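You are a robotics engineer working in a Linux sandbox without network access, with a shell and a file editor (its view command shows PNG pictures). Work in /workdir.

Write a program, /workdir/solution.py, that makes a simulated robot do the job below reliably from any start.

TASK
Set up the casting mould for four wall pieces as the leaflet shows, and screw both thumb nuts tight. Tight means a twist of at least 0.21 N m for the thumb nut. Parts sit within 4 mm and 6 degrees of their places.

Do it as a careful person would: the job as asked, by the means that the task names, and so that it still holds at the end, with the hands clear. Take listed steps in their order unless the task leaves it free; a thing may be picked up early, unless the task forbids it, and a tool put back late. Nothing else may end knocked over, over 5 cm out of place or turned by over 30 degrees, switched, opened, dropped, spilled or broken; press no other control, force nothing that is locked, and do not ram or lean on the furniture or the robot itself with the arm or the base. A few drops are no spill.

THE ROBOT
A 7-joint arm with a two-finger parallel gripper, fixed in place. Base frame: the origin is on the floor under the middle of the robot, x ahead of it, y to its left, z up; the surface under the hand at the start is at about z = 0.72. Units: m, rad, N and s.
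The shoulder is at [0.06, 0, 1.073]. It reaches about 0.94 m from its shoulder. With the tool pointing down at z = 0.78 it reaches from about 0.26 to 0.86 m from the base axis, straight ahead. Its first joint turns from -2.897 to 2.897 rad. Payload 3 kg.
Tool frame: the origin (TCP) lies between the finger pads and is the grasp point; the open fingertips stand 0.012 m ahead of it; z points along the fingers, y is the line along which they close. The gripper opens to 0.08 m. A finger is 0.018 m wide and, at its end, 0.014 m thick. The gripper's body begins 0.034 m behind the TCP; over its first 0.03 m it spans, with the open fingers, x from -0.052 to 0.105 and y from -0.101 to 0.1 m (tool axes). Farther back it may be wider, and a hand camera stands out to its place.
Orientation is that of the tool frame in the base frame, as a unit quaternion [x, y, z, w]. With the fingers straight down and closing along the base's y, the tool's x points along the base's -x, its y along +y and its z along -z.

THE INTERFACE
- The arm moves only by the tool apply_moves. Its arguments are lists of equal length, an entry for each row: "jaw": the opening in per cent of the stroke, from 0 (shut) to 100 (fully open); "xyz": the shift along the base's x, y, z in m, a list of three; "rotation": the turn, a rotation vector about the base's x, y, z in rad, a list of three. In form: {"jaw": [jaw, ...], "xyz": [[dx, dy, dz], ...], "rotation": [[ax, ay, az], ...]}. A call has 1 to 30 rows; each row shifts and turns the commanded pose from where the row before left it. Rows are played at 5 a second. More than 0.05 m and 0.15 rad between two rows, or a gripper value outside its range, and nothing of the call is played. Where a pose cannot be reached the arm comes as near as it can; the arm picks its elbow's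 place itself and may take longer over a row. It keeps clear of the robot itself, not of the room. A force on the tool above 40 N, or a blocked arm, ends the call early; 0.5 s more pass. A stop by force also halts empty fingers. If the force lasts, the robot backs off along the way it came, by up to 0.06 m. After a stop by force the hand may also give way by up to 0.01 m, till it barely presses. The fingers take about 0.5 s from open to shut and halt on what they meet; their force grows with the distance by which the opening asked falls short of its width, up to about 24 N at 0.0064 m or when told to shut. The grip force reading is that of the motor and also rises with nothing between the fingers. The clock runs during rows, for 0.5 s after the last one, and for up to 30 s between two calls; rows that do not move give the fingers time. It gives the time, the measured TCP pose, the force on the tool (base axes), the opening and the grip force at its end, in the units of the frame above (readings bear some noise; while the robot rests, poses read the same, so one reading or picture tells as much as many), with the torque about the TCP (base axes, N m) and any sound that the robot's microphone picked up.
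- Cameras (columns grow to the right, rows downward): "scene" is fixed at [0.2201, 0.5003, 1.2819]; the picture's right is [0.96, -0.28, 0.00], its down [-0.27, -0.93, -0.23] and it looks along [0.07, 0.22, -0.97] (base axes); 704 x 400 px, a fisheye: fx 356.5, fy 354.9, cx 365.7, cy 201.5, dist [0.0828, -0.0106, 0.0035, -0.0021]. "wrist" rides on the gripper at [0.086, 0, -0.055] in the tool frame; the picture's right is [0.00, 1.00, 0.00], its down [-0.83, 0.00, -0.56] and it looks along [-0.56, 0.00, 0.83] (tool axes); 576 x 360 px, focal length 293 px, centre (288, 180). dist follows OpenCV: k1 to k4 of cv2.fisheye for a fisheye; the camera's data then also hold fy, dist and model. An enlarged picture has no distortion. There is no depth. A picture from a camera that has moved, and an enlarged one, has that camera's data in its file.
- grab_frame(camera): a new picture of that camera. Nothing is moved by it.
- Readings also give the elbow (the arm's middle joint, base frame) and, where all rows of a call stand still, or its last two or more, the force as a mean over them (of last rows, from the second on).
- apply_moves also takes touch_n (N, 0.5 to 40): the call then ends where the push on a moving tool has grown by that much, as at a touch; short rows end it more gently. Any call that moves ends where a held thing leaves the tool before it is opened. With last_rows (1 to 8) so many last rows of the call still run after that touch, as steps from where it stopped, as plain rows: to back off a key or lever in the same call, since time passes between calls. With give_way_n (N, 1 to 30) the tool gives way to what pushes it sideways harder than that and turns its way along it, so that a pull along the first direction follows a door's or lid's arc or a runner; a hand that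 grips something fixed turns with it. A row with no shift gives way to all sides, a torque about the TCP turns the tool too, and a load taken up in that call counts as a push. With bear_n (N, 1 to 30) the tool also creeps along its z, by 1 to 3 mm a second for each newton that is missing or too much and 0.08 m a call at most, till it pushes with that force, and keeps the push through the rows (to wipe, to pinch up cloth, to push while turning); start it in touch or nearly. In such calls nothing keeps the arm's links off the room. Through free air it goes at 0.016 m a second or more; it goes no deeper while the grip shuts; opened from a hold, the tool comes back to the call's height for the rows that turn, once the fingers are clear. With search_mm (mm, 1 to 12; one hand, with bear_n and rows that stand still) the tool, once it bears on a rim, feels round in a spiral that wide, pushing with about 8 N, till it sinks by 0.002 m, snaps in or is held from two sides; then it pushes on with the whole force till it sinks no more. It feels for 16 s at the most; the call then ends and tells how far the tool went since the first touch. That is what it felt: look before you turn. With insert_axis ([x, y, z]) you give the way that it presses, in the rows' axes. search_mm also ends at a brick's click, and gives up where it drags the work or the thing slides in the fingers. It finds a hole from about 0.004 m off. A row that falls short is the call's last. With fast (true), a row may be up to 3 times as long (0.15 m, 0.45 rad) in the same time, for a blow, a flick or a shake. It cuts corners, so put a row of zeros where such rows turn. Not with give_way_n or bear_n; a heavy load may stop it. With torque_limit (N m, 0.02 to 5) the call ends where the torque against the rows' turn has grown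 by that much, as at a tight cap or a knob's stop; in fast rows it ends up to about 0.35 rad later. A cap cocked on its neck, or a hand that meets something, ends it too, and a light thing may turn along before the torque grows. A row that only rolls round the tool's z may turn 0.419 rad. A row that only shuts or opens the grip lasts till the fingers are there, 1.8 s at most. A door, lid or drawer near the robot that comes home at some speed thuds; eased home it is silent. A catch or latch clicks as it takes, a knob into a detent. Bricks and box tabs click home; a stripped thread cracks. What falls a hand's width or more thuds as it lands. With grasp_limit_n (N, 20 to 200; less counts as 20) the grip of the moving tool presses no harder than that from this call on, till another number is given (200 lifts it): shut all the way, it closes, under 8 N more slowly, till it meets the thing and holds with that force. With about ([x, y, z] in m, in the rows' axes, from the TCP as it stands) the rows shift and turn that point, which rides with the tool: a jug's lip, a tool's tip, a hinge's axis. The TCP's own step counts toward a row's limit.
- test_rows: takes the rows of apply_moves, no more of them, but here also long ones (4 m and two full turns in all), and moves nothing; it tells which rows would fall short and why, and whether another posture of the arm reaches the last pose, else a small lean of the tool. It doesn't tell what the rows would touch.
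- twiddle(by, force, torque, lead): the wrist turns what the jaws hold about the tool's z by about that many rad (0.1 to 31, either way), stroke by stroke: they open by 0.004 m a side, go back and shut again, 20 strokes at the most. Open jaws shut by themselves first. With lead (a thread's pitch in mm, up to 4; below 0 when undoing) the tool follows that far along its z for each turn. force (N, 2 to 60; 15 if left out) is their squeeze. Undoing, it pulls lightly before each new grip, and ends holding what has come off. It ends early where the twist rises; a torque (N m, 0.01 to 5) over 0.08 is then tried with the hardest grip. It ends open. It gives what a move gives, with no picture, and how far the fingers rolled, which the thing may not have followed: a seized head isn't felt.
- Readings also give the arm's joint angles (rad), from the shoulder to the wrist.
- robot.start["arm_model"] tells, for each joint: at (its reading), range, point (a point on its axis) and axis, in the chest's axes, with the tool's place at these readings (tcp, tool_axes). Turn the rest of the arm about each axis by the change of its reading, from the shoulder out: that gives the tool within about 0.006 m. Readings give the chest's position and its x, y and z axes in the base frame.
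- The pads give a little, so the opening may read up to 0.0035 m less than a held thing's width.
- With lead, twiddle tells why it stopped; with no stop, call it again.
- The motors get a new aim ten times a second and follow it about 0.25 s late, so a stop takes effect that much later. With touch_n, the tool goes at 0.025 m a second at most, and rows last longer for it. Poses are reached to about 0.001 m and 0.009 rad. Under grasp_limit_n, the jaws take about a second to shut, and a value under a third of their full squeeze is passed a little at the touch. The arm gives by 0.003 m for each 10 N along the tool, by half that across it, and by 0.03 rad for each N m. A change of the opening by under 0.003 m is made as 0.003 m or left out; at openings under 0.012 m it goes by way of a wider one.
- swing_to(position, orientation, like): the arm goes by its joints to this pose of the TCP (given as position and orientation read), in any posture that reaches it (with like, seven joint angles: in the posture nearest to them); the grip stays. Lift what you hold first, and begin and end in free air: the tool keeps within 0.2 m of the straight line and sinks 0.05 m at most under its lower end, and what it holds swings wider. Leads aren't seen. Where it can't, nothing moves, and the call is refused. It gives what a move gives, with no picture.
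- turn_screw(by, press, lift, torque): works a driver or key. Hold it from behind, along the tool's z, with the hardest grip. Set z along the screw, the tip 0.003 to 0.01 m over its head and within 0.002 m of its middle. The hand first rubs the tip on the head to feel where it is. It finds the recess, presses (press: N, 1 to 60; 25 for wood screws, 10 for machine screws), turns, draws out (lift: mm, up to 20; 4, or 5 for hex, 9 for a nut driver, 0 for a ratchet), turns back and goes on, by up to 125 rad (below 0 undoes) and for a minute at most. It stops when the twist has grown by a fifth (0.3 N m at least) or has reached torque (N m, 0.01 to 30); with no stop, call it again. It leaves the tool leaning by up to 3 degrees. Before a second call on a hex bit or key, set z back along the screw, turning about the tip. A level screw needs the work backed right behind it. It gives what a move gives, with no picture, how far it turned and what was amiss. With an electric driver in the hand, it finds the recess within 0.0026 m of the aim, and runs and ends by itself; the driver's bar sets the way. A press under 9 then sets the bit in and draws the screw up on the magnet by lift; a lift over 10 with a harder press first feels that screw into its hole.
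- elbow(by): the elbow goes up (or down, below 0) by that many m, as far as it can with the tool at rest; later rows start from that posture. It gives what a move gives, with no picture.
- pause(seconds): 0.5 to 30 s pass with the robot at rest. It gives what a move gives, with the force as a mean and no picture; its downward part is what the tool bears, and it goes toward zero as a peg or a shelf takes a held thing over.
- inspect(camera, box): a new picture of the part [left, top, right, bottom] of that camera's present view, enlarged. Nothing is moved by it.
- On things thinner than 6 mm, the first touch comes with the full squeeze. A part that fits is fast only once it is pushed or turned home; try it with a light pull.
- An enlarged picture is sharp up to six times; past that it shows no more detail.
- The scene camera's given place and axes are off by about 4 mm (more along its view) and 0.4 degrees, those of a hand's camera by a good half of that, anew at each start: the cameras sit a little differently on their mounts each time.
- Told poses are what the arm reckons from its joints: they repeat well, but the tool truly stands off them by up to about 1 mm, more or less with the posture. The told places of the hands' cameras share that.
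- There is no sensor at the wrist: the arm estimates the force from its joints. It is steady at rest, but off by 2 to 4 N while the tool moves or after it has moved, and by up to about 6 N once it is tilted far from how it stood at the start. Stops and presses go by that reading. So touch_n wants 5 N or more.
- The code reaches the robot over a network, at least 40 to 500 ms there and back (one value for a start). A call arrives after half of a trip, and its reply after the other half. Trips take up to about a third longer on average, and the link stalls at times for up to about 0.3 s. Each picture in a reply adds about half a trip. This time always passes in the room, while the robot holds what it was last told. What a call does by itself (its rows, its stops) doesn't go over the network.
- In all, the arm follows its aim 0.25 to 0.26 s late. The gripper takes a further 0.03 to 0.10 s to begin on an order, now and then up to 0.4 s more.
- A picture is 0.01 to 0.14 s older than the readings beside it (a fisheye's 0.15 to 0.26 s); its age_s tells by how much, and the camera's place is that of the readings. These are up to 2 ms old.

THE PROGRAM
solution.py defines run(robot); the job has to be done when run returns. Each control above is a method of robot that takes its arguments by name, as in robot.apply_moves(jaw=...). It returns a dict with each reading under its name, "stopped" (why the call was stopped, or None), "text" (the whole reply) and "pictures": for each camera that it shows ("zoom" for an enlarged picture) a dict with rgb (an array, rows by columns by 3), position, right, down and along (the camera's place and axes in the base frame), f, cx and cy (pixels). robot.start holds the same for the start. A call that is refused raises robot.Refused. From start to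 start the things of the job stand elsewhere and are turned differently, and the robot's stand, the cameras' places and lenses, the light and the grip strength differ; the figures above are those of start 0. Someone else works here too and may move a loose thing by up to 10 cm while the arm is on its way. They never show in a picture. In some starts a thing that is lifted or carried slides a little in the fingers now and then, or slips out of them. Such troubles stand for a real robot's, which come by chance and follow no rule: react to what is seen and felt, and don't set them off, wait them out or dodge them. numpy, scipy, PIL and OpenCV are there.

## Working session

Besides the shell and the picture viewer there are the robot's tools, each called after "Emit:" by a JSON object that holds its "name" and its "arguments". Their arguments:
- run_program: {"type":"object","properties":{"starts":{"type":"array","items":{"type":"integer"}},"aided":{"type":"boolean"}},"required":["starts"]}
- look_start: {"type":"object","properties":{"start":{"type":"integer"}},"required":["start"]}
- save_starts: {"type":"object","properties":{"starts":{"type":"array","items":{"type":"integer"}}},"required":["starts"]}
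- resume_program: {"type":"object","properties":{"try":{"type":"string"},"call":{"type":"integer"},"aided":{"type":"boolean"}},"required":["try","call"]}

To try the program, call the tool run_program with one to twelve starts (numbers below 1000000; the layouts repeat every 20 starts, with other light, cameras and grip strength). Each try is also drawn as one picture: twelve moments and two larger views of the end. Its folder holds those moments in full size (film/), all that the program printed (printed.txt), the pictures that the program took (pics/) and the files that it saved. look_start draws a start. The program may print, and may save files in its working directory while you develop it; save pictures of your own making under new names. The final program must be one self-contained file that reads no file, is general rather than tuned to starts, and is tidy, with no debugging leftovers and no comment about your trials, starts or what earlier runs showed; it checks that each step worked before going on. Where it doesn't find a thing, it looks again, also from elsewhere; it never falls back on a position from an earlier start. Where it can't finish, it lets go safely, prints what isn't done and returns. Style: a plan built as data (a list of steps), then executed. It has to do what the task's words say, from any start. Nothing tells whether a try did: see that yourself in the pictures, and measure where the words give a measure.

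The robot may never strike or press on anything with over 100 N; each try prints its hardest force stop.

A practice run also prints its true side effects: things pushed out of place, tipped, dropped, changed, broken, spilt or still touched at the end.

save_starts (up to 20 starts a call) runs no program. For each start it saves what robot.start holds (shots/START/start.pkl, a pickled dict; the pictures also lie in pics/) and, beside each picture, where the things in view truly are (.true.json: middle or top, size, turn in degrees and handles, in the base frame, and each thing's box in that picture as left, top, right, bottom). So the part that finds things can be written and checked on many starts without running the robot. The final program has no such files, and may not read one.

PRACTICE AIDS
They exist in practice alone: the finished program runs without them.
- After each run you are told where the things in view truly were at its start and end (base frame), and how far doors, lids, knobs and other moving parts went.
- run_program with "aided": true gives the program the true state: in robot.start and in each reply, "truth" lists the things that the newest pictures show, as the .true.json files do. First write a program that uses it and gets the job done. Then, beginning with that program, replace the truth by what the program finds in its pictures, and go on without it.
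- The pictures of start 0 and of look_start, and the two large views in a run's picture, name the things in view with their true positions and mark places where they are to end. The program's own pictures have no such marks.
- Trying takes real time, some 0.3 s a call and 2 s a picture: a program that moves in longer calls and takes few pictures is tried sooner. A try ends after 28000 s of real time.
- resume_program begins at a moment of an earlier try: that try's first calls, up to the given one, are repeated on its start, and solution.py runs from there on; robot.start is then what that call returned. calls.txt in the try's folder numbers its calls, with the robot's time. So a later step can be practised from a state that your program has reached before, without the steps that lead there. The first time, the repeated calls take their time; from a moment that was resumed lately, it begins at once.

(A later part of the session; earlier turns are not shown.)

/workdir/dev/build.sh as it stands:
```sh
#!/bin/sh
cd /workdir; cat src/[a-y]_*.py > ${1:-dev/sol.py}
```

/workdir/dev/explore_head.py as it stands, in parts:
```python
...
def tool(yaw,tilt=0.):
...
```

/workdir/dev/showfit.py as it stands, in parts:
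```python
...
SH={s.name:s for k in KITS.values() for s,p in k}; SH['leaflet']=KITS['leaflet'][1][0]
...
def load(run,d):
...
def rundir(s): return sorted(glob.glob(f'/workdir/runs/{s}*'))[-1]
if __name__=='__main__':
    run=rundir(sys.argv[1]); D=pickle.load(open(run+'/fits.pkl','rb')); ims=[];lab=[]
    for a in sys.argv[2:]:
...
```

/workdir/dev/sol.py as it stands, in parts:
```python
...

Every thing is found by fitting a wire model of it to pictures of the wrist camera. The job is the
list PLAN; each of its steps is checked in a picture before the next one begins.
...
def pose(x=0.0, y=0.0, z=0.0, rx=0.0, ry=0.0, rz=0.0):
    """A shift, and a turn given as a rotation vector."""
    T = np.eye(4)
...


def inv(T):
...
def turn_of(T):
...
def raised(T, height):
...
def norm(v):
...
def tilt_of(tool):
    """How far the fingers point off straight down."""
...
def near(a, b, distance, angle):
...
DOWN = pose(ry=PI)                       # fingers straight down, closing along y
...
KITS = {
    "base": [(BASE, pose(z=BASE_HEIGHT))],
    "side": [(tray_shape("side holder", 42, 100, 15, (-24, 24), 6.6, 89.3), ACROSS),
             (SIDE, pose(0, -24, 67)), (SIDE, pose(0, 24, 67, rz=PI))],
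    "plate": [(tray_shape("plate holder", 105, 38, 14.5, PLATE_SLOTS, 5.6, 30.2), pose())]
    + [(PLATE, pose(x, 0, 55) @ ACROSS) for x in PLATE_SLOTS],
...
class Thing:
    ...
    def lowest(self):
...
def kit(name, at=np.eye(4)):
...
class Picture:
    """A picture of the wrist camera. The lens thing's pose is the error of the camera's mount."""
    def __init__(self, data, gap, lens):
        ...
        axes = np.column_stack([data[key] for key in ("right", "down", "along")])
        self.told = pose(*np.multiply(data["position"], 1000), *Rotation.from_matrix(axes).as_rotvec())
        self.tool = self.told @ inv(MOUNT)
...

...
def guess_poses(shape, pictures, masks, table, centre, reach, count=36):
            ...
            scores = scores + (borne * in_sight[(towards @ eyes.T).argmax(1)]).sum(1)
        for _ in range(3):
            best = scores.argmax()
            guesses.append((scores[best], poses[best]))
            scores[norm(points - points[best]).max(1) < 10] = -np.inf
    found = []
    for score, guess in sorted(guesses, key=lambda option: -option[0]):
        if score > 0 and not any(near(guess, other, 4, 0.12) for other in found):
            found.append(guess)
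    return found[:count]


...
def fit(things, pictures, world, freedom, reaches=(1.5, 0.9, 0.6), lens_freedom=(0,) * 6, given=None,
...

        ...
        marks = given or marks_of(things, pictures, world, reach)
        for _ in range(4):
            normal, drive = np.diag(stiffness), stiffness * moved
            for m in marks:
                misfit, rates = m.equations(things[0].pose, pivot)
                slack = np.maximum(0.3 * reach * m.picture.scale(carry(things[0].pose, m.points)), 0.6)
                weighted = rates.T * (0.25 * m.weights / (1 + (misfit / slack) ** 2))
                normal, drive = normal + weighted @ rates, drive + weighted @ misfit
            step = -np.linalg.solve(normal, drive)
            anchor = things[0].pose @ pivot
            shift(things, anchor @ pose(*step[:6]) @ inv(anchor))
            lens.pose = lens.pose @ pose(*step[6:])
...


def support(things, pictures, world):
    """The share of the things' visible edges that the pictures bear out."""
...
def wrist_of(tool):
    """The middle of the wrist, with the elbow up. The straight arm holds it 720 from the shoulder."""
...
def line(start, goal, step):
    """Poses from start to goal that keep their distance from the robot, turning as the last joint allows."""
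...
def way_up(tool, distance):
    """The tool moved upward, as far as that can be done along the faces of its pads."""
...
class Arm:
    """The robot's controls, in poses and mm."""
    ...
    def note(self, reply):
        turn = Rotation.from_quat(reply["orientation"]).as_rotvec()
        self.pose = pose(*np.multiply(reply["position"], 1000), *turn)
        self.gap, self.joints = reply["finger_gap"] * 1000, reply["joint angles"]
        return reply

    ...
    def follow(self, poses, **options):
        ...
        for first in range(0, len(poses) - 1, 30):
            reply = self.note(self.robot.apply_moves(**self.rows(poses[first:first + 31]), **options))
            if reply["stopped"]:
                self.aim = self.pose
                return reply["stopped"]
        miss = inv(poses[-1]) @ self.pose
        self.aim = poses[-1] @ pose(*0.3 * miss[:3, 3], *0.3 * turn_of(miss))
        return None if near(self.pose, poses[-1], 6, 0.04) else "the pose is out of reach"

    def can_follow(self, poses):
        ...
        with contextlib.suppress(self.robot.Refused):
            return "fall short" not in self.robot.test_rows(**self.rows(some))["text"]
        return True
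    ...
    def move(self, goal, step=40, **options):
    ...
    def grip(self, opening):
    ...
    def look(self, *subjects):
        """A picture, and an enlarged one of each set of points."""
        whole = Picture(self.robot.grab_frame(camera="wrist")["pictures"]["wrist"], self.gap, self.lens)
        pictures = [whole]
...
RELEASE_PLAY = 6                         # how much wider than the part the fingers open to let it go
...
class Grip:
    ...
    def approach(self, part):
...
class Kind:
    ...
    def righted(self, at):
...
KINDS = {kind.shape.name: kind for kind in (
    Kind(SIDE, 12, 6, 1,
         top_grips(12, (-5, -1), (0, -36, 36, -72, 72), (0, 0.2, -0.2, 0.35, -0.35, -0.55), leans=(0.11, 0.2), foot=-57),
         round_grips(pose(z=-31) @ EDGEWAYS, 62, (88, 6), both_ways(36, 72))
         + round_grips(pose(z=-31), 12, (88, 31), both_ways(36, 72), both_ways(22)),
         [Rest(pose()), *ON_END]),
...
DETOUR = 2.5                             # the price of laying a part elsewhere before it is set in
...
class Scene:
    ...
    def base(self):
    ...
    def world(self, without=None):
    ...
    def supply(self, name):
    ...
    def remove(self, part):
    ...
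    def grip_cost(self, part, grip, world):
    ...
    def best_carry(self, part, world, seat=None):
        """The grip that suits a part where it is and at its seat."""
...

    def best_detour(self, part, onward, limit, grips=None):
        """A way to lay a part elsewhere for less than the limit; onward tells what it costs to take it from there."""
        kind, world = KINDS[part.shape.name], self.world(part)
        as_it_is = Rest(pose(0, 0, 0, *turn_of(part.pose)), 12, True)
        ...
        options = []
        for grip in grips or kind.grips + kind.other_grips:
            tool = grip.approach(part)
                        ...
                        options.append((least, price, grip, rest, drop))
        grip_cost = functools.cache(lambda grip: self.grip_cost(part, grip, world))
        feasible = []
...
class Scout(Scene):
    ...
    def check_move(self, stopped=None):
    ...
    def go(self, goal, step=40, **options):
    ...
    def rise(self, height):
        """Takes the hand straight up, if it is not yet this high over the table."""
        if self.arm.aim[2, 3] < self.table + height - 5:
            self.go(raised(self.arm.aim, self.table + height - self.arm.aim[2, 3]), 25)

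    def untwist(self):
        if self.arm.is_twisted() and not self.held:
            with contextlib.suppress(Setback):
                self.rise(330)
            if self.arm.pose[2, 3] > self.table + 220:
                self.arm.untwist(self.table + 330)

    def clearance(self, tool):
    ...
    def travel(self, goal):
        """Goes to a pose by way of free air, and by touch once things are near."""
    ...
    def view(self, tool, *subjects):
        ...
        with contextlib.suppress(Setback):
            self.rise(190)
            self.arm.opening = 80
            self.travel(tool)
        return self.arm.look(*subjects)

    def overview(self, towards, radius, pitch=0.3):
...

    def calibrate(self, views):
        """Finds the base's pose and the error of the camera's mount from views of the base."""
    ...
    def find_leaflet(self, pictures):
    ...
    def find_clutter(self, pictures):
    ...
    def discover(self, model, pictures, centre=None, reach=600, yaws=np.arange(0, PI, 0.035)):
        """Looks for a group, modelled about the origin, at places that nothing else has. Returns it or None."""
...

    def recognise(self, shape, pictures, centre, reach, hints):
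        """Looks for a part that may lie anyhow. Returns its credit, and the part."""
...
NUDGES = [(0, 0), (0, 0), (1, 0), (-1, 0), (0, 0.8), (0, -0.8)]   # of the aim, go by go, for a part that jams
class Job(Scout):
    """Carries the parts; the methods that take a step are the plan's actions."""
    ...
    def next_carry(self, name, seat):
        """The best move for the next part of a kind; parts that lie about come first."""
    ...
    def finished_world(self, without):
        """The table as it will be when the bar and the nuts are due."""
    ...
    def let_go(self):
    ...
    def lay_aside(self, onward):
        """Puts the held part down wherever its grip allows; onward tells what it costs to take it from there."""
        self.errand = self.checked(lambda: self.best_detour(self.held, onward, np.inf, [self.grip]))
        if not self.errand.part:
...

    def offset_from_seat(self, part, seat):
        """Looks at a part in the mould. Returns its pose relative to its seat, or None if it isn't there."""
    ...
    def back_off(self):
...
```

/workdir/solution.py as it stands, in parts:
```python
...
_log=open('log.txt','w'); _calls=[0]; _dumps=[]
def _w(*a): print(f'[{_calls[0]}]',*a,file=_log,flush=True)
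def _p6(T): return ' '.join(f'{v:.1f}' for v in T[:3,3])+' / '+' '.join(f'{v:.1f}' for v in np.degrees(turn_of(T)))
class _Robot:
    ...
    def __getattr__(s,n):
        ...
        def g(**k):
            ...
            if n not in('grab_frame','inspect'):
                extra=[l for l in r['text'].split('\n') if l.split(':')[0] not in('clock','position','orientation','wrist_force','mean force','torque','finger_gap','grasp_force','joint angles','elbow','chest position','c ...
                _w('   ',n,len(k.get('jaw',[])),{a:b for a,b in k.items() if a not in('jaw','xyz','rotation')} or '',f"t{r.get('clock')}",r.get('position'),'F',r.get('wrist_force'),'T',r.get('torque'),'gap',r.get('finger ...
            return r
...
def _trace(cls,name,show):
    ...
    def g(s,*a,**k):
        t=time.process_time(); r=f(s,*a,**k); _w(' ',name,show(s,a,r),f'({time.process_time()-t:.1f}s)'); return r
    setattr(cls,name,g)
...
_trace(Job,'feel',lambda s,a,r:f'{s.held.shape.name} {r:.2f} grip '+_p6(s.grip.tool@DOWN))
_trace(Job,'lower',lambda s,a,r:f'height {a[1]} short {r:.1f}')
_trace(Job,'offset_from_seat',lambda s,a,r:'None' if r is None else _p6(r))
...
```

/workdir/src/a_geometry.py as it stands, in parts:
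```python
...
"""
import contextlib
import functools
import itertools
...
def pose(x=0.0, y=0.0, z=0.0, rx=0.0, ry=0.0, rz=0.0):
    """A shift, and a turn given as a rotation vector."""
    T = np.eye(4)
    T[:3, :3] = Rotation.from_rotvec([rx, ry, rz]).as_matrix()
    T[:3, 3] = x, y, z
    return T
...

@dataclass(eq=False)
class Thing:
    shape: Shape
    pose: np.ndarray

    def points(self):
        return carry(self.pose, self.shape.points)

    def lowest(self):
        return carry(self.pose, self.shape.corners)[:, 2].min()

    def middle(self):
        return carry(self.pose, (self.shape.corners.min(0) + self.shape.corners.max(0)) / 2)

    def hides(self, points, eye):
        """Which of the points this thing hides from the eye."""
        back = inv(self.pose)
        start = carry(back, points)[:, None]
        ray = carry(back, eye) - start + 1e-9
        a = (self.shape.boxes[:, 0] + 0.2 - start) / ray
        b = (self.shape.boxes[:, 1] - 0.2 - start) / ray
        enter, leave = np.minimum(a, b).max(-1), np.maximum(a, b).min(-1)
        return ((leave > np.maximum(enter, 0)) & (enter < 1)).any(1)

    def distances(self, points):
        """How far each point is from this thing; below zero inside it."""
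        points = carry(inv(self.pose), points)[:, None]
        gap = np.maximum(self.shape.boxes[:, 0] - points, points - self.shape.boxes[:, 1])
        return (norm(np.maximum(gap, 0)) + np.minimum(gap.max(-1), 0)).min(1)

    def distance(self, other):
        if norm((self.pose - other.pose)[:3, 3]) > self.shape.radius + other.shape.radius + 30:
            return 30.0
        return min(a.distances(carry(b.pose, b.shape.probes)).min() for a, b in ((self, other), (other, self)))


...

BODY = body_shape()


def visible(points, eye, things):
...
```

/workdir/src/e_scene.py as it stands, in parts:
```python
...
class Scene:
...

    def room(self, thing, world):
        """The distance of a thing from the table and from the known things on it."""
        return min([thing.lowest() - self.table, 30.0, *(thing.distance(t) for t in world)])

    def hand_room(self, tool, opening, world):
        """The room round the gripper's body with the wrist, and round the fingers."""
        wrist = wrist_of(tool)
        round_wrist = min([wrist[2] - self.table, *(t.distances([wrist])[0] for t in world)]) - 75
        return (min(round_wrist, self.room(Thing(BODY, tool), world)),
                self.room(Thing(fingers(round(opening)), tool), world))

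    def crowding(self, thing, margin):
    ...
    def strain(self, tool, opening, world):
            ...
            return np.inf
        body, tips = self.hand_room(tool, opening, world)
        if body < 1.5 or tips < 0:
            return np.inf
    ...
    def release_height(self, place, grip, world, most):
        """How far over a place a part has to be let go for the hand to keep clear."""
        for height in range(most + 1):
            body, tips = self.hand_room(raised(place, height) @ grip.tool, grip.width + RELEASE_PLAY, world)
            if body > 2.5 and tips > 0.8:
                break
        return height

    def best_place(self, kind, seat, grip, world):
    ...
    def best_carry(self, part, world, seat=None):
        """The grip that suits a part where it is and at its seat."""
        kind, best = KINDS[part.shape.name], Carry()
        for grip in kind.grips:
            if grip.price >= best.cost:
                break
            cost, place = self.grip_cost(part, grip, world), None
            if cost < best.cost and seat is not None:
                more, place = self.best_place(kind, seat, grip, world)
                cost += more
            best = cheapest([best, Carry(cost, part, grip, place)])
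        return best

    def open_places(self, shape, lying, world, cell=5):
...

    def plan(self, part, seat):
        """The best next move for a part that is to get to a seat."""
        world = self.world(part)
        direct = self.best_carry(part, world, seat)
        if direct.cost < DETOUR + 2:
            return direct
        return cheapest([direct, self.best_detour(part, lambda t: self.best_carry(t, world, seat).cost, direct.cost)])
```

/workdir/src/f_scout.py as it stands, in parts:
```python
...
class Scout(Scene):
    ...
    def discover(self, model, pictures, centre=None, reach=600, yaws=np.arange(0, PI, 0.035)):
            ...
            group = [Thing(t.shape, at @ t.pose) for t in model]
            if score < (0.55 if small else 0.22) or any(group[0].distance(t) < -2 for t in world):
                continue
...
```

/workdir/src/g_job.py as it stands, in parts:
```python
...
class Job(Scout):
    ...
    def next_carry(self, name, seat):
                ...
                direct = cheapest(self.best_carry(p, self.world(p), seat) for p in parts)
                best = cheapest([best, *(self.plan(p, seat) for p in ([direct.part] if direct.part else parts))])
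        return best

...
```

```bash
cd /workdir; python - <<'EOF'
def sub(p,a,b):
    s=open(p).read(); assert s.count(a)==1,(p,a,s.count(a)); open(p,'w').write(s.replace(a,b))
sub('src/c_arm.py','''            reply = self.note(self.robot.apply_moves(**self.rows(poses[first:first + 31]), **options))
            if reply["stopped"]:
                self.aim = self.pose
                return reply["stopped"]
        miss = inv(poses[-1]) @ self.pose
        self.aim = poses[-1] @ pose(*0.3 * miss[:3, 3], *0.3 * turn_of(miss))
        return None if near(self.pose, poses[-1], 6, 0.04) else "the pose is out of reach"
''','''            some = poses[first:first + 31]
            reply = self.note(self.robot.apply_moves(**self.rows(some), **options))
            if reply["stopped"] or not near(self.pose, some[-1], 7, 0.05):
                self.aim = self.pose
                return reply["stopped"] or "the pose is out of reach"
        miss = inv(poses[-1]) @ self.pose
        self.aim = poses[-1] @ pose(*0.3 * miss[:3, 3], *0.3 * turn_of(miss))
        return None
''')
sub('src/f_scout.py','''            self.go(raised(self.arm.aim, self.table + height - self.arm.aim[2, 3]), 25)
''','''            self.arm.move(raised(self.arm.aim, self.table + height - self.arm.aim[2, 3]), 25)
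            self.check_move()
''')
sub('src/f_scout.py','''            with contextlib.suppress(Setback):
                self.rise(330)
''','''            self.rise(330)
''')
sub('src/f_scout.py','''        with contextlib.suppress(Setback):
            self.rise(190)
            self.arm.opening = 80
            self.travel(tool)
''','''        self.rise(190)
        self.arm.opening = 80
        with contextlib.suppress(Setback):
            self.travel(tool)
''')
sub('src/e_scene.py','''    def best_detour(self, part, onward, limit, grips=None):
        """A way to lay a part elsewhere for less than the limit; onward tells what it costs to take it from there."""
''','''    def best_detour(self, part, onward, limit, held_by=None):
        """A way to lay a part elsewhere for less than the limit; onward tells what it costs to take it from there."""
''')
sub('src/e_scene.py','for grip in grips or kind.grips + kind.other_grips:','for grip in [held_by] if held_by else kind.grips + kind.other_grips:')
sub('src/e_scene.py','lambda grip: self.grip_cost(part, grip, world))','lambda grip: 0 if held_by else self.grip_cost(part, grip, world))')
sub('src/g_job.py','onward, np.inf, [self.grip]))','onward, np.inf, self.grip))')
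sub('src/g_job.py','''        for _ in range(4):
            try:
                self.back_off()
                self.check_move()
                if self.held:
                    self.lay_aside(lambda part: 0)
                return self.rise(250)
            except (Setback, Trouble, self.arm.robot.Refused):
                self.fumbles += len(NUDGES)
''','''        for _ in range(3):
            if self.held:
                with contextlib.suppress(Setback, Trouble):
                    self.back_off()
                    self.lay_aside(lambda part: 0)
        if self.held:
            self.arm.move(raised(self.arm.aim, self.table - self.held.lowest()), 3, touch_n=10)
            self.let_go()
        self.rise(250)
''')
EOF
cat > dev/z_log.py <<'EOF'


# ======== development logging
import sys, time, pickle, traceback
_log=open('log.txt','w'); _calls=[0]; _dumps=[]; _hunts=[]; _job=[None]
def _w(*a): print(f'[{_calls[0]}]',*a,file=_log,flush=True)
def _p6(T): return ' '.join(f'{v:.1f}' for v in T[:3,3])+' / '+' '.join(f'{v:.1f}' for v in np.degrees(turn_of(T)))
class _Robot:
    def __init__(s,r): s._r=r; s.start=r.start; s.Refused=r.Refused
    def __getattr__(s,n):
        f=getattr(s._r,n)
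        def g(**k):
            try: r=f(**k)
            except s.Refused as e: _w('REFUSED',n,str(e)[:300]); raise
            _calls[0]+=1
            for p in (r.get('pictures') or {}).values(): p['call']=_calls[0]
            if n=='test_rows': _w('    test_rows',r['text'][:200].replace('\n',' | '))
            elif n not in('grab_frame','inspect'):
                extra=[l for l in r['text'].split('\n') if l.split(':')[0] not in('clock','position','orientation','wrist_force','mean force','torque','finger_gap','grasp_force','joint angles','elbow','chest position','chest axes') and 'joints allow' not in l]
                _w('   ',n,len(k.get('jaw',[])),{a:b for a,b in k.items() if a not in('jaw','xyz','rotation','position','orientation','like')} or '',f"t{r.get('clock')}",r.get('position'),'F',r.get('wrist_force'),'gap',r.get('finger_gap'),'q1',r['joint angles'][0],' | '.join(extra))
            return r
        return g
_Pinit=Picture.__init__
def _pi(s,data,gap,lens): _Pinit(s,data,gap,lens); s.call=data.get('call'); s.gap=gap
Picture.__init__=_pi
_fit=fit
def _tw(w): return [(t.shape.name,t.pose) for t in w]
def fit(things,pictures,world,*a,**k):
    before=things[0].pose; s=_fit(things,pictures,world,*a,**k); who=sys._getframe(1).f_code.co_name
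    if who!='recognise' and (who not in('calibrate',) or len(pictures)>3):
        _w('  fit',who,things[0].shape.name,len(things),f'{s:.2f}','at',_p6(things[0].pose),'d',_p6(inv(before)@things[0].pose))
        _dumps.append(dict(who=who,score=s,call=_calls[0],lens=pictures[0].lens.pose,pics=[(p.call,p.gap) for p in pictures],before=before,things=_tw(things),world=_tw(world)))
    return s
def _trace(cls,name,show):
    f=getattr(cls,name)
    def g(s,*a,**k):
        t=time.process_time(); r=f(s,*a,**k); _w(' ',name,show(s,a,r),f'({time.process_time()-t:.1f}s)'); return r
    setattr(cls,name,g)
def _state(s): return dict(call=_calls[0],table=s.table,mould=_tw(s.mould),stock=[_tw(g) for g in s.stock],scenery=_tw(s.scenery),clutter=s.clutter,area=s.area,lens=s.arm.lens.pose)
def _carry(s,r):
    if not r.part: return 'none'
    g=r.grip
    return f'{r.part.shape.name} {r.cost:.2f} from '+_p6(inv(s.base)@r.part.pose)+' grip '+_p6(g.tool@DOWN)+f' w {g.width:.0f} open {g.opening:.0f} tilt {tilt_of(g.approach(r.part)):.2f}'+(' draw' if g.draw is not None else '')+(' vague' if g.vague else '')+(' DETOUR '+_p6(inv(s.base)@r.place)+(' topples' if r.rest.topples else '') if r.rest else '')
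def _chk(s,a,r): _hunts.append(dict(_state(s),kind='plan')); return _carry(s,r)
def _rec(s,a,r):
    _hunts.append(dict(_state(s),kind='rec',name=a[0].name,pics=[(p.call,p.gap) for p in a[1]],centre=a[2],reach=a[3],hints=list(a[4]),credit=r[0],pose=r[1] and r[1].pose))
    return f'{a[0].name} reach {a[3]} credit {r[0]:.2f} '+(_p6(r[1].pose) if r[1] else '')
_trace(Scout,'calibrate',lambda s,a,r:_p6(s.base)+' lens '+_p6(s.arm.lens.pose))
_trace(Job,'checked',_chk)
_trace(Scout,'recognise',_rec)
_trace(Job,'feel',lambda s,a,r:f'{s.held.shape.name} {r} grip '+_p6(s.grip.tool@DOWN))
_trace(Job,'lower',lambda s,a,r:f'height {a[1]} short {r:.1f}')
_trace(Job,'offset_from_seat',lambda s,a,r:'None' if r is None else _p6(r))
_trace(Arm,'settle',lambda s,a,r:_p6(inv(a[0])@s.pose))
_perform=perform
def perform(job,step): _job[0]=job; _w('STEP',step.words); return _perform(job,step)
_print=print
def print(*a,**k):
    if 'file' not in k: _print(f'[{_calls[0]}]','!!',*a,file=_log,flush=True); _print(f'[{_calls[0]}]',*a)
    else: _print(*a,**k)
_run=run
def run(robot):
    t=time.time()
    try: _run(_Robot(robot))
    except Exception: _w('CRASH',traceback.format_exc()); raise
    finally: pickle.dump(_dumps,open('fits.pkl','wb')); pickle.dump(_hunts,open('hunts.pkl','wb')); _w('real',time.time()-t,'cpu',time.process_time())
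EOF
cat > dev/z_inject.py <<'EOF'

# ======== development: let parts fall on purpose
_rng=[None]; _fuse=[None]; _left=[3]
_seize=Job.seize
def _sz(s,errand):
    _seize(s,errand)
    if _rng[0] is None: _rng[0]=np.random.default_rng(int(abs(s.base[0,3])*1e3)+SEED)
    r=_rng[0]; _fuse[0]=None
    if _left[0] and r.random()<CHANCE[errand.part.shape.name]:
        _fuse[0]=r.uniform(12,150) if r.random()<0.75 else r.uniform(150,450)
Job.seize=_sz
_follow=Arm.follow
def _fl(s,poses,**o):
    job=_job[0]
    if job.held and _fuse[0] is not None and not o:
        way=np.r_[0,np.cumsum([norm((b-a)[:3,3]) for a,b in zip(poses,poses[1:])])]
        if way[-1]>_fuse[0]:
            k=int(np.searchsorted(way,_fuse[0])); _fuse[0]=None; _left[0]-=1
            rows=s.rows(poses[:k+1]+[poses[k]]); rows['jaw'][-1]=min(100,(job.grip.width+5)/0.8)
            s.note(s.robot.apply_moves(**rows)); s.aim=s.pose; _w('INJECT',job.held.shape.name,'tool over table',round(s.pose[2,3]-job.table))
            s.opening=job.grip.width+5; _follow(s,line(s.aim,way_up(s.aim,12),6)); s.grip(0)
            return 'the held thing left the tool'
        _fuse[0]-=way[-1]
    return _follow(s,poses,**o)
Arm.follow=_fl
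EOF
cat > dev/mk.sh <<'EOF'
#!/bin/sh
# mk.sh            : logging build;   mk.sh SEED 'dict(side=..)' : with drop injection
cd /workdir; dev/build.sh; cat dev/sol.py dev/z_log.py > solution.py
if [ -n "$1" ]; then echo "SEED=$1; CHANCE=$2" >> solution.py; cat dev/z_inject.py >> solution.py; fi
python -c "import sys; sys.path.insert(0,'dev'); import sol"
EOF
cat > dev/state.py <<'EOF'
from showfit import *
class R:
    start={'orientation':[0,1,0,0],'position':[0.4,0.1,1.0],'finger_gap':0.08,'joint angles':[0.2]*7}
def jobfrom(name):
    run=rundir(name); D=pickle.load(open(run+'/fits.pkl','rb'))
    d=[d for d in D if d['who']=='discover'][0]
    _,pics,w=load(run,d); job=Job(R); job.arm.lens=pics[0].lens
    job.mould=w[:1]; job.table=job.base[2,3]-20; job.find_leaflet(pics)
    for n in ("plate","cage","side","bar","nut","nut"): job.stock.append(job.discover(kit(n),pics))
    job.find_clutter(pics)
    return job,pics
def things(L):
    out=[Thing(SH[n],T) for n,T in L]
    return out
def state(job):
    tw=lambda w:[(t.shape.name,t.pose) for t in w]
    return dict(table=job.table,mould=tw(job.mould),stock=[tw(g) for g in job.stock],scenery=tw(job.scenery),clutter=job.clutter,area=job.area,lens=job.arm.lens.pose)
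def jobat(d):
    job=Job(R); job.table=d['table']; job.mould=things(d['mould']); job.stock=[things(g) for g in d['stock']]
    job.scenery=[Thing(k[0],T) for k,(n,T) in zip(KITS['leaflet'],d['scenery'])]; job.clutter=d['clutter']; job.area=d['area']; job.arm.lens.pose=d['lens']
    return job
def s6(T): return ' '.join(f'{v:.0f}' for v in T[:3,3])+' / '+' '.join(f'{v:.0f}' for v in np.degrees(turn_of(T)))
def carrytext(s,r):
    if not r.part: return 'none'
    g=r.grip
    return f'{r.part.shape.name} {r.cost:.1f} grip '+s6(g.tool@DOWN)+f' w {g.width:.0f} o {g.opening:.0f} tilt {tilt_of(g.approach(r.part)):.2f}'+(' draw' if g.draw is not None else '')+(' vague' if g.vague else '')+(' DETOUR '+s6(inv(s.base)@r.place)+(' topples' if r.rest.topples else '') if r.rest else '')
EOF
cat > dev/t_states.py <<'EOF'
from state import *
import os
S={}
for run in sorted(glob.glob('/workdir/runs/01[3467]_*')+glob.glob('/workdir/runs/019_*')):
    n=int(run.split('start')[1])%20
    if n in S or not os.path.exists(run+'/fits.pkl'): continue
    try:
        job,pics=jobfrom(run.split('/')[-1]+'/../'+run.split('/')[-1]) if False else jobfrom(run.split('/')[-1].replace('start','start')[:-1]+'['+run[-1]+']/')
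    except Exception as e: print(run,repr(e)[:100]); continue
    S[n]=state(job); print(n,run,[f"{g[0].shape.name[:5]} {support(g,pics,job.world()):.2f}" for g in job.stock],flush=True)
pickle.dump(S,open('/workdir/dev/states.pkl','wb'))
EOF
dev/mk.sh; cd dev; time python t_states.py
```

```text
/workdir/runs/013_start0 NotADirectoryError(20, 'Not a directory')
/workdir/runs/013_start1 NotADirectoryError(20, 'Not a directory')
/workdir/runs/014_start2 NotADirectoryError(20, 'Not a directory')
/workdir/runs/014_start3 NotADirectoryError(20, 'Not a directory')
/workdir/runs/014_start4 NotADirectoryError(20, 'Not a directory')
/workdir/runs/014_start5 NotADirectoryError(20, 'Not a directory')
/workdir/runs/014_start6 NotADirectoryError(20, 'Not a directory')
/workdir/runs/014_start7 NotADirectoryError(20, 'Not a directory')
/workdir/runs/016_start12 NotADirectoryError(20, 'Not a directory')
/workdir/runs/016_start4 NotADirectoryError(20, 'Not a directory')
/workdir/runs/016_start5 NotADirectoryError(20, 'Not a directory')
/workdir/runs/016_start7 NotADirectoryError(20, 'Not a directory')
/workdir/runs/016_start8 NotADirectoryError(20, 'Not a directory')
/workdir/runs/016_start9 NotADirectoryError(20, 'Not a directory')
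/workdir/runs/017_start10 NotADirectoryError(20, 'Not a directory')
/workdir/runs/017_start11 NotADirectoryError(20, 'Not a directory')
/workdir/runs/017_start13 NotADirectoryError(20, 'Not a directory')
/workdir/runs/017_start14 NotADirectoryError(20, 'Not a directory')
/workdir/runs/017_start15 NotADirectoryError(20, 'Not a directory')
/workdir/runs/017_start16 NotADirectoryError(20, 'Not a directory')
/workdir/runs/017_start17 NotADirectoryError(20, 'Not a directory')
/workdir/runs/017_start18 NotADirectoryError(20, 'Not a directory')
/workdir/runs/017_start19 NotADirectoryError(20, 'Not a directory')
/workdir/runs/017_start21 NotADirectoryError(20, 'Not a directory')
/workdir/runs/017_start23 NotADirectoryError(20, 'Not a directory')
/workdir/runs/017_start26 NotADirectoryError(20, 'Not a directory')
real	0m1.870s
user	0m1.957s
sys	0m0.050s
```

```bash
cd /workdir/dev; sed -i "s|^def rundir.*|def rundir(s): return f'/workdir/runs/{s}' if glob.glob(f'/workdir/runs/{s}') else sorted(glob.glob(f'/workdir/runs/{s}*'))[-1]|" showfit.py
cat > t_states.py <<'EOF'
from state import *
import os
S={}
for run in sorted(glob.glob('/workdir/runs/01[3467]_*')):
    n=int(run.split('start')[1])%20
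    if n in S or not os.path.exists(run+'/fits.pkl'): continue
    try: job,pics=jobfrom(run.split('/')[-1])
    except Exception as e: print(run,repr(e)[:100]); continue
    S[n]=state(job); print(n,run[-11:],[f"{g[0].shape.name[:5]} {support(g,pics,job.world()):.2f}" for g in job.stock],len(job.scenery),flush=True)
pickle.dump(S,open('/workdir/dev/states.pkl','wb'))
EOF
time python t_states.py
```

```text
0 /013_start0 ['plate 0.75', 'cage  0.74', 'side  0.85', 'bar 0.75', 'nut 0.79', 'nut 0.83'] 2
1 /013_start1 ['plate 0.85', 'cage  0.86', 'side  0.91', 'bar 0.85', 'nut 0.93', 'nut 0.97'] 2
2 /014_start2 ['plate 0.77', 'cage  0.80', 'side  0.88', 'bar 0.82', 'nut 0.85', 'nut 0.91'] 2
3 /014_start3 ['plate 0.82', 'cage  0.84', 'side  0.91', 'bar 0.85', 'nut 0.88', 'nut 0.89'] 2
4 /014_start4 ['plate 0.86', 'cage  0.87', 'side  0.92', 'bar 0.96', 'nut 0.95', 'nut 0.95'] 2
5 /014_start5 ['plate 0.88', 'cage  0.87', 'side  0.93', 'bar 0.96', 'nut 0.95', 'nut 0.94'] 2
6 /014_start6 ['plate 0.74', 'cage  0.80', 'side  0.85', 'bar 0.90', 'nut 0.88', 'nut 0.86'] 2
7 /014_start7 ['plate 0.77', 'cage  0.78', 'side  0.86', 'bar 0.89', 'nut 0.81', 'nut 0.85'] 2
12 016_start12 ['plate 0.77', 'cage  0.83', 'side  0.85', 'bar 0.88', 'nut 0.87', 'nut 0.90'] 2
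8 /016_start8 ['plate 0.83', 'cage  0.86', 'side  0.90', 'bar 0.86', 'nut 0.92', 'nut 0.97'] 2
9 /016_start9 ['plate 0.87', 'cage  0.88', 'side  0.91', 'bar 0.86', 'nut 0.95', 'nut 0.97'] 2
10 017_start10 ['plate 0.84', 'cage  0.82', 'side  0.92', 'bar 0.89', 'nut 0.92', 'nut 0.94'] 2
11 017_start11 ['plate 0.87', 'cage  0.87', 'side  0.93', 'bar 0.91', 'nut 0.97', 'nut 0.99'] 2
13 017_start13 ['plate 0.81', 'cage  0.86', 'side  0.87', 'bar 0.97', 'nut 0.96', 'nut 0.93'] 2
14 017_start14 ['plate 0.83', 'cage  0.86', 'side  0.88', 'bar 0.94', 'nut 0.97', 'nut 0.91'] 2
15 017_start15 ['plate 0.78', 'cage  0.74', 'side  0.84', 'bar 0.87', 'nut 0.83', 'nut 0.81'] 2
16 017_start16 ['plate 0.78', 'cage  0.78', 'side  0.84', 'bar 0.82', 'nut 0.89', 'nut 0.77'] 2
17 017_start17 ['plate 0.76', 'cage  0.80', 'side  0.86', 'bar 0.98', 'nut 0.88', 'nut 0.85'] 2
18 017_start18 ['plate 0.78', 'cage  0.83', 'side  0.89', 'bar 0.91', 'nut 0.96', 'nut 0.85'] 2
19 017_start19 ['plate 0.84', 'cage  0.86', 'side  0.92', 'bar 0.91', 'nut 0.94', 'nut 0.94'] 2
real	8m57.600s
user	8m50.856s
sys	0m6.836s
```

```bash
cd /workdir/dev; cat > t_plan.py <<'EOF'
from state import *
import time
S=pickle.load(open('states.pkl','rb'))
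def land(job,e):
    job.remove(e.part); e.part.pose=KINDS[e.part.shape.name].righted(e.place); job.stock.append([e.part])
for n in map(int,sys.argv[1:]):
    job=jobat(S[n]); t0=time.time(); out=[]; costs=[]
    for step in PLAN:
        if step.action=='make_room':
            for part in job.supply(step.part):
                onward=lambda p:job.best_carry(p,job.finished_world(part)).cost
                c=onward(part)
                if c>DETOUR+2:
                    e=job.best_detour(part,onward,c); out.append(f'room {c:.1f}: '+carrytext(job,e))
                    if e.part: land(job,e)
        elif step.seat is not None:
            for k in range(3):
                e=job.next_carry(step.part,job.base@step.seat)
                if e.cost>4.5 or e.rest: out.append(step.words[:22]+': '+carrytext(job,e))
                if not e.rest: break
                land(job,e)
            costs.append(e.cost)
            if not e.part: break
            job.remove(e.part); e.part.pose=e.place; job.mould.append(e.part)
    print(n,f'{time.time()-t0:.0f}s',' '.join(f'{c:.1f}' for c in costs),*out,sep='\n    ' if 0 else ' | ',flush=True)
EOF
(python t_plan.py 0 1 2 3 4 5 6 7 8 9 > /tmp/p0.txt 2>&1 &  python t_plan.py 10 11 12 13 14 15 16 17 18 19 > /tmp/p1.txt 2>&1; wait); cat /tmp/p0.txt /tmp/p1.txt
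```

```text
Still running in the background as job /tmp/bash_jobs.1000/d1e71c2f190c (pid 6030).
```

```bash
cat /tmp/p0.txt /tmp/p1.txt; top -bn1 | head -12
```

```text
0 | 227s | 1.0 1.4 1.7 1.7 1.7 1.8 2.1 0.2 0.2 0.2 0.2 1.4 0.3 0.4
1 | 232s | 0.4 0.2 1.7 1.7 1.7 1.8 1.8 0.2 0.3 0.5 1.5 0.0 0.0 0.0 | room inf: nut 5.8 grip 0 0 0 / -36 0 176 w 31 o 43 tilt 0.40 DETOUR -62 -179 -4 / 0 0 -30
2 | 210s | 0.6 1.5 1.7 1.7 1.7 1.8 2.1 0.2 0.2 0.2 0.2 0.9 0.4 0.5
3 | 205s | 0.4 0.2 1.7 1.7 1.7 1.8 1.8 0.2 0.2 0.2 0.2 0.7 0.0 0.1 | room inf: nut 3.1 grip 0 0 -2 / 0 -0 120 w 31 o 43 tilt 0.00 DETOUR 217 -18 -4 / -0 -0 0
10 | 227s | 0.9 2.4 1.7 1.7 1.7 1.8 1.8 0.2 0.2 0.3 0.8 0.1 0.0 0.6 | room inf: nut 4.0 grip -2 -1 2 / 4 -15 30 w 31 o 43 tilt 0.26 DETOUR 7 -151 -4 / 0 0 120
11 | 237s | 0.6 1.6 1.8 1.8 1.8 1.8 1.9 0.2 0.2 0.2 1.5 0.1 0.0 0.1 | room inf: nut 5.2 grip -2 -1 2 / 20 5 -149 w 31 o 43 tilt 0.26 DETOUR -83 -145 -4 / 0 0 -60
12 | 254s | 0.2 0.2 1.7 1.8 1.8 1.8 2.0 0.2 0.2 0.2 0.5 0.5 0.0 0.0 | room inf: bar 6.1 grip 65 0 5 / 0 -0 0 w 22 o 34 tilt 0.00 DETOUR 72 -140 -8 / 0 -0 -150
13 | 187s | 0.2 0.2 1.7 1.7 1.7 1.8 2.0 0.2 0.2 0.2 0.2 1.1 0.0 0.3
top - 09:45:53 up 12:21,  0 users,  load average: 2.00, 2.00, 1.55
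Tasks: 84 total, 3 running, 81 sleep, 0 d-sleep, 0 stopped, 0 zombie
%Cpu(s): 97.7 us,  2.3 sy,  0.0 ni,  0.0 id,  0.0 wa,  0.0 hi,  0.0 si,  0.0 st 
MiB Mem :   3984.7 total,   3550.4 free,    466.4 used,    183.8 buff/cache     
MiB Swap:      0.0 total,      0.0 free,      0.0 used.   3518.3 avail Mem 

  PID USER      PR  NI    VIRT    RES    SHR S  %CPU  %MEM     TIME+ COMMAND
 6034 agent     20   0  518188 124132  49640 R  97.9   3.0  17:08.93 python3.13
 6035 agent     20   0  518108 123832  49532 R  97.9   3.0  17:11.62 python3.13
    1 root      10 -10   65400  13388   9960 S   0.0   0.3   1:59.61 process_a+
    2 root      20   0       0      0      0 S   0.0   0.0   0:00.00 kthreadd
    3 root      20   0       0      0      0 S   0.0   0.0   0:00.00 pool_work+
```

```bash
kill -- -$(cat /tmp/bash_jobs.1000/d1e71c2f190c/pid); cd /workdir; cat > dev/sub.py <<'EOF'
def sub(p,a,b):
    p='/workdir/'+p; s=open(p).read(); assert s.count(a)==1,(p,a,s.count(a)); open(p,'w').write(s.replace(a,b))
EOF
cd dev; python - <<'EOF'
from sub import sub
sub('src/a_geometry.py','''@dataclass(eq=False)
class Thing:
    shape: Shape
    pose: np.ndarray

    def points(self):
        return carry(self.pose, self.shape.points)

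    def lowest(self):
        return carry(self.pose, self.shape.corners)[:, 2].min()
''','''class Thing:
    """A shape at a pose."""

    def __init__(self, shape, at):
        self.shape, self.pose = shape, at

    def __setattr__(self, name, value):
        super().__setattr__(name, value)
        for derived in ("back", "probes", "extent"):
            self.__dict__.pop(derived, None)

    @functools.cached_property
    def back(self):
        return inv(self.pose)

    @functools.cached_property
    def probes(self):
        return carry(self.pose, self.shape.probes)

    @functools.cached_property
    def extent(self):
        return np.array([self.probes.min(0), self.probes.max(0)])

    def points(self):
        return carry(self.pose, self.shape.points)

    def lowest(self):
        return carry(self.pose, self.shape.corners)[:, 2].min()
''')
sub('src/a_geometry.py','''        back = inv(self.pose)
        start = carry(back, points)[:, None]
        ray = carry(back, eye) - start + 1e-9
''','''        start = carry(self.back, points)[:, None]
        ray = carry(self.back, eye) - start + 1e-9
''')
sub('src/a_geometry.py','''        points = carry(inv(self.pose), points)[:, None]
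        gap = np.maximum(self.shape.boxes[:, 0] - points, points - self.shape.boxes[:, 1])
        return (norm(np.maximum(gap, 0)) + np.minimum(gap.max(-1), 0)).min(1)

    def distance(self, other):
        if norm((self.pose - other.pose)[:3, 3]) > self.shape.radius + other.shape.radius + 30:
            return 30.0
        return min(a.distances(carry(b.pose, b.shape.probes)).min() for a, b in ((self, other), (other, self)))
''','''        points, (low, high) = carry(self.back, points).T[:, None], self.shape.boxes.transpose(1, 2, 0)[..., None]
        gap = np.maximum(low - points, points - high)
        return (np.sqrt((np.maximum(gap, 0) ** 2).sum(0)) + np.minimum(gap.max(0), 0)).min(0)

    def distance(self, others, most):
        """How far the nearest of some other things is, up to a limit."""
        extents = np.array([other.extent for other in others]).reshape(-1, 2, 3)
        apart = np.maximum(extents[:, 0] - self.extent[1], self.extent[0] - extents[:, 1]).max(1)
        for k in np.argsort(apart):
            if apart[k] >= most:
                break
            most = min(most, self.distances(others[k].probes).min(), others[k].distances(self.probes).min())
        return most
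''')
sub('src/e_scene.py','''        return min([thing.lowest() - self.table, 30.0, *(thing.distance(t) for t in world)])
''','''        return thing.distance(world, min(thing.lowest() - self.table, most))
''')
sub('src/e_scene.py','''    def room(self, thing, world):
        """The distance of a thing from the table and from the known things on it."""''','''    def room(self, thing, world, most=30.0):
        """The distance of a thing from the table and from the known things on it, up to a limit."""''')
sub('src/e_scene.py','''    def hand_room(self, tool, opening, world):
        """The room round the gripper's body with the wrist, and round the fingers."""
        wrist = wrist_of(tool)
        round_wrist = min([wrist[2] - self.table, *(t.distances([wrist])[0] for t in world)]) - 75
        return (min(round_wrist, self.room(Thing(BODY, tool), world)),
                self.room(Thing(fingers(round(opening)), tool), world))
''','''    def hand_room(self, tool, opening, world, most=(30.0, 30.0)):
        """The room round the gripper's body with the wrist, and round the fingers."""
        wrist = self.room(Thing(POINT, pose(*wrist_of(tool))), world, most[0] + WRIST_RADIUS) - WRIST_RADIUS
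        return self.room(Thing(BODY, tool), world, wrist), self.room(Thing(fingers(round(opening)), tool), world, most[1])
''')
sub('src/a_geometry.py','''BODY = body_shape()
''','''BODY = body_shape()
POINT, WRIST_RADIUS = Shape("point", [((0, 0, 0), (0, 0, 1))], block(0, 0, 0, 0, 0, 1)), 75
''')
sub('src/e_scene.py','''        body, tips = self.hand_room(tool, opening, world)
        if body < 1.5''','''        body, tips = self.hand_room(tool, opening, world, (20, 1.2))
        if body < 1.5''')
sub('src/e_scene.py','''        for height in range(most + 1):
            body, tips = self.hand_room(raised(place, height) @ grip.tool, grip.width + RELEASE_PLAY, world)
            if body > 2.5 and tips > 0.8:
                break
        return height
''','''        def clear(height):
            body, tips = self.hand_room(raised(place, height) @ grip.tool, grip.width + RELEASE_PLAY, world, (3, 1))
            return body > 2.5 and tips > 0.8

        return 0 if clear(0) else bisect.bisect_left(range(most), True, key=clear)
''')
sub('src/a_geometry.py','import contextlib\n','import bisect\nimport contextlib\n')
sub('src/e_scene.py','''        kind, best = KINDS[part.shape.name], Carry()
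        for grip in kind.grips:
            if grip.price >= best.cost:
                break
            cost, place = self.grip_cost(part, grip, world), None
            if cost < best.cost and seat is not None:
                more, place = self.best_place(kind, seat, grip, world)
                cost += more
            best = cheapest([best, Carry(cost, part, grip, place)])
        return best
''','''        kind, best, placings = KINDS[part.shape.name], Carry(), {}
        for grip in kind.grips:
            if grip.price >= best.cost:
                break
            hold = grip.tool.tobytes()
            if hold not in placings:
                placings[hold] = (0, None) if seat is None else self.best_place(kind, seat, grip, world)
            cost, place = placings[hold]
            if cost + grip.price < best.cost:
                best = cheapest([best, Carry(cost + self.grip_cost(part, grip, world), part, grip, place)])
        return best
''')
sub('src/f_scout.py','any(group[0].distance(t) < -2 for t in world)','group[0].distance(world, 0) < -2')
sub('src/a_geometry.py','''    T = np.eye(4)
    T[:3, :3] = Rotation.from_rotvec([rx, ry, rz]).as_matrix()
''','''    T = np.eye(4)
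    T[:3, :3] = cv2.Rodrigues(np.array([rx, ry, rz], float))[0]
''')
sub('src/g_job.py','''                best = cheapest([best, *(self.plan(p, seat) for p in ([direct.part] if direct.part else parts))])
''','''                if direct.cost < DETOUR + 2:
                    return direct
                best = cheapest([best, direct, *(self.detour_to(seat, p, direct.cost)
                                                 for p in ([direct.part] if direct.part else parts))])
''')
sub('src/e_scene.py','''    def plan(self, part, seat):
        """The best next move for a part that is to get to a seat."""
        world = self.world(part)
        direct = self.best_carry(part, world, seat)
        if direct.cost < DETOUR + 2:
            return direct
        return cheapest([direct, self.best_detour(part, lambda t: self.best_carry(t, world, seat).cost, direct.cost)])
''','''    def detour_to(self, seat, part, limit, held_by=None):
        world = self.world(part)
        return self.best_detour(part, lambda there: self.best_carry(there, world, seat).cost, limit, held_by)
''')
EOF
./build.sh; python -m cProfile -s tottime t_plan.py 1 2>&1 | head -30 | cut -c1-200
```

```text
1 | 18s | 0.4 0.2 1.7 1.7 1.7 1.8 1.8 0.2 0.3 0.5 1.5 0.0 0.0 0.0 | room inf: nut 5.8 grip 0 0 0 / -36 0 176 w 31 o 43 tilt 0.40 DETOUR -62 -179 -4 / 0 0 -30
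         6632869 function calls (6512018 primitive calls) in 20.053 seconds

   Ordered by: internal time

   ncalls  tottime  percall  cumtime  percall filename:lineno(function)
   593510    9.403    0.000    9.403    0.000 {method 'reduce' of 'numpy.ufunc' objects}
    98871    4.786    0.000   14.414    0.000 sol.py:286(distances)
   209031    0.969    0.000    0.993    0.000 sol.py:36(carry)
   100979    0.436    0.000    0.436    0.000 {Rodrigues}
    26820    0.320    0.000   15.553    0.001 sol.py:292(distance)
       21    0.308    0.015    1.083    0.052 sol.py:885(round_grips)
   100979    0.202    0.000    0.888    0.000 sol.py:24(pose)
   192544    0.179    0.000    0.179    0.000 {built-in method numpy.array}
   148368    0.164    0.000    0.224    0.000 sol.py:251(__setattr__)
   100986    0.144    0.000    0.200    0.000 _twodim_base_impl.py:176(eye)
    22752    0.127    0.000    0.280    0.000 _linalg.py:557(inv)
    12543    0.121    0.000    0.167    0.000 _index_tricks_impl.py:344(__getitem__)
    12543    0.119    0.000    0.376    0.000 sol.py:727(wrist_of)
     2535    0.115    0.000    0.549    0.000 sol.py:1028(crowding)
   293708    0.114    0.000    0.697    0.000 {method 'min' of 'numpy.ndarray' objects}
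    59380    0.114    0.000    0.114    0.000 _methods.py:98(_clip)
    22449    0.109    0.000    0.366    0.000 _linalg.py:2623(norm)
    59380    0.103    0.000    0.358    0.000 sol.py:60(tilt_of)
    72/69    0.075    0.001    0.080    0.001 {built-in method _imp.create_dynamic}
        1    0.066    0.066    1.393    1.393 sol.py:1128(best_detour)
   293708    0.065    0.000    0.583    0.000 _methods.py:45(_amin)
   152632    0.062    0.000    6.230    0.000 {method 'max' of 'numpy.ndarray' objects}
   445803    0.060    0.000    0.060    0.000 {method 'pop' of 'dict' objects}
     3651    0.057    0.000    5.432    0.001 sol.py:1033(strain)
```

```bash
cd /workdir/dev; python - <<'EOF'
from sub import sub
sub('src/e_scene.py','def detour_to(self, seat, part, limit, held_by=None):','def detour_to(self, seat, part, limit):')
sub('src/e_scene.py','.cost, limit, held_by)','.cost, limit)')
EOF
./build.sh; (python t_plan.py 0 1 2 3 4 5 6 7 8 9 > /tmp/p0.txt 2>&1 &  python t_plan.py 10 11 12 13 14 15 16 17 18 19 > /tmp/p1.txt 2>&1; wait); cat /tmp/p0.txt /tmp/p1.txt
```

```text
0 | 13s | 1.0 1.4 1.7 1.7 1.7 1.8 2.1 0.2 0.2 0.2 0.2 1.4 0.3 0.4
1 | 17s | 0.4 0.2 1.7 1.7 1.7 1.8 1.8 0.2 0.3 0.5 1.5 0.0 0.0 0.0 | room inf: nut 5.8 grip 0 0 0 / -36 0 176 w 31 o 43 tilt 0.40 DETOUR -62 -179 -4 / 0 0 -30
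2 | 12s | 0.6 1.5 1.7 1.7 1.7 1.8 2.1 0.2 0.2 0.2 0.2 0.9 0.4 0.5
3 | 14s | 0.4 0.2 1.7 1.7 1.7 1.8 1.8 0.2 0.2 0.2 0.2 0.7 0.0 0.1 | room inf: nut 3.1 grip 0 0 -2 / 0 -0 120 w 31 o 43 tilt 0.00 DETOUR 217 -18 -4 / -0 -0 0
4 | 15s | 2.3 5.4 1.7 1.7 1.7 1.8 2.4 0.2 0.2 0.2 0.2 2.4 0.0 1.0 | set the near side into: side 5.4 grip -36 0 -5 / 0 -11 0 w 12 o 47 tilt 0.28 draw
5 | 14s | 1.6 4.0 1.8 1.8 1.8 1.8 2.3 0.3 0.3 0.3 0.3 0.3 0.0 0.1
6 | 7s | 0.2 0.2 1.7 1.7 1.7 1.9 2.0 0.2 0.2 0.2 0.7 0.3 0.0 0.0
7 | 13s | 0.2 0.2 1.7 1.7 1.7 1.8 1.8 0.2 0.2 0.2 0.2 0.0 0.1 0.5 | room inf: bar 16.8 grip -65 0 5 / -27 0 178 w 22 o 78 tilt 0.30 draw DETOUR -83 93 30 / 42 -0 0 topples | lay the clamp bar on t: bar 6.7 grip -95 0 2 / -0 -0 -180 w 22 o 34 tilt 0.74 DETOUR -263 -63 -8 / 0 -0 0
8 | 12s | 0.2 0.2 1.7 1.7 1.7 1.8 1.8 0.2 0.2 0.2 0.2 0.1 0.1 0.8
9 | 11s | 0.2 0.2 1.7 1.7 1.7 2.0 2.5 0.2 0.2 0.2 0.2 1.7 0.0 0.2
10 | 17s | 0.9 2.4 1.7 1.7 1.7 1.8 1.8 0.2 0.2 0.3 0.8 0.1 0.0 0.6 | room inf: nut 4.0 grip -2 -1 2 / 4 -15 30 w 31 o 43 tilt 0.26 DETOUR 7 -151 -4 / 0 0 120
11 | 18s | 0.6 1.6 1.8 1.8 1.8 1.8 1.9 0.2 0.2 0.2 1.5 0.1 0.0 0.1 | room inf: nut 5.2 grip -2 -1 2 / 20 5 -149 w 31 o 43 tilt 0.26 DETOUR -83 -145 -4 / 0 0 -60
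12 | 21s | 0.2 0.2 1.7 1.8 1.8 1.8 2.0 0.2 0.2 0.2 0.5 0.5 0.0 0.0 | room inf: bar 6.1 grip 65 0 5 / 0 -0 0 w 22 o 34 tilt 0.00 DETOUR 72 -140 -8 / 0 -0 -150
13 | 7s | 0.2 0.2 1.7 1.7 1.7 1.8 2.0 0.2 0.2 0.2 0.2 1.1 0.0 0.3
14 | 6s | 0.2 0.2 1.7 1.7 1.7 1.8 1.7 0.2 0.2 0.2 0.4 1.2 0.0 0.5
15 | 14s | 1.0 0.2 1.8 1.8 1.8 1.8 2.3 0.2 0.2 0.2 0.2 0.0 0.0 0.0 | room inf: nut 2.8 grip 0 0 -2 / 0 -0 30 w 31 o 43 tilt 0.00 DETOUR -74 -153 -4 / -0 -0 150
16 | 14s | 1.5 0.4 1.8 1.8 1.8 1.8 1.8 0.2 0.2 0.2 0.2 0.1 0.0 0.6 | room inf: nut 4.0 grip -2 -1 2 / 20 5 -149 w 31 o 43 tilt 0.26 DETOUR 321 -123 -4 / 0 -0 -90
17 | 12s | 0.2 0.2 1.7 1.7 1.7 1.8 2.1 0.2 0.2 0.2 0.2 1.6 0.0 0.3
18 | 15s | 0.2 0.2 1.7 1.8 1.8 2.0 2.5 0.2 0.2 0.2 1.5 0.1 0.2 0.5
19 | 11s | 0.2 0.2 1.7 1.7 1.7 1.8 1.8 0.2 0.2 0.2 0.3 0.5 0.0 0.1
```

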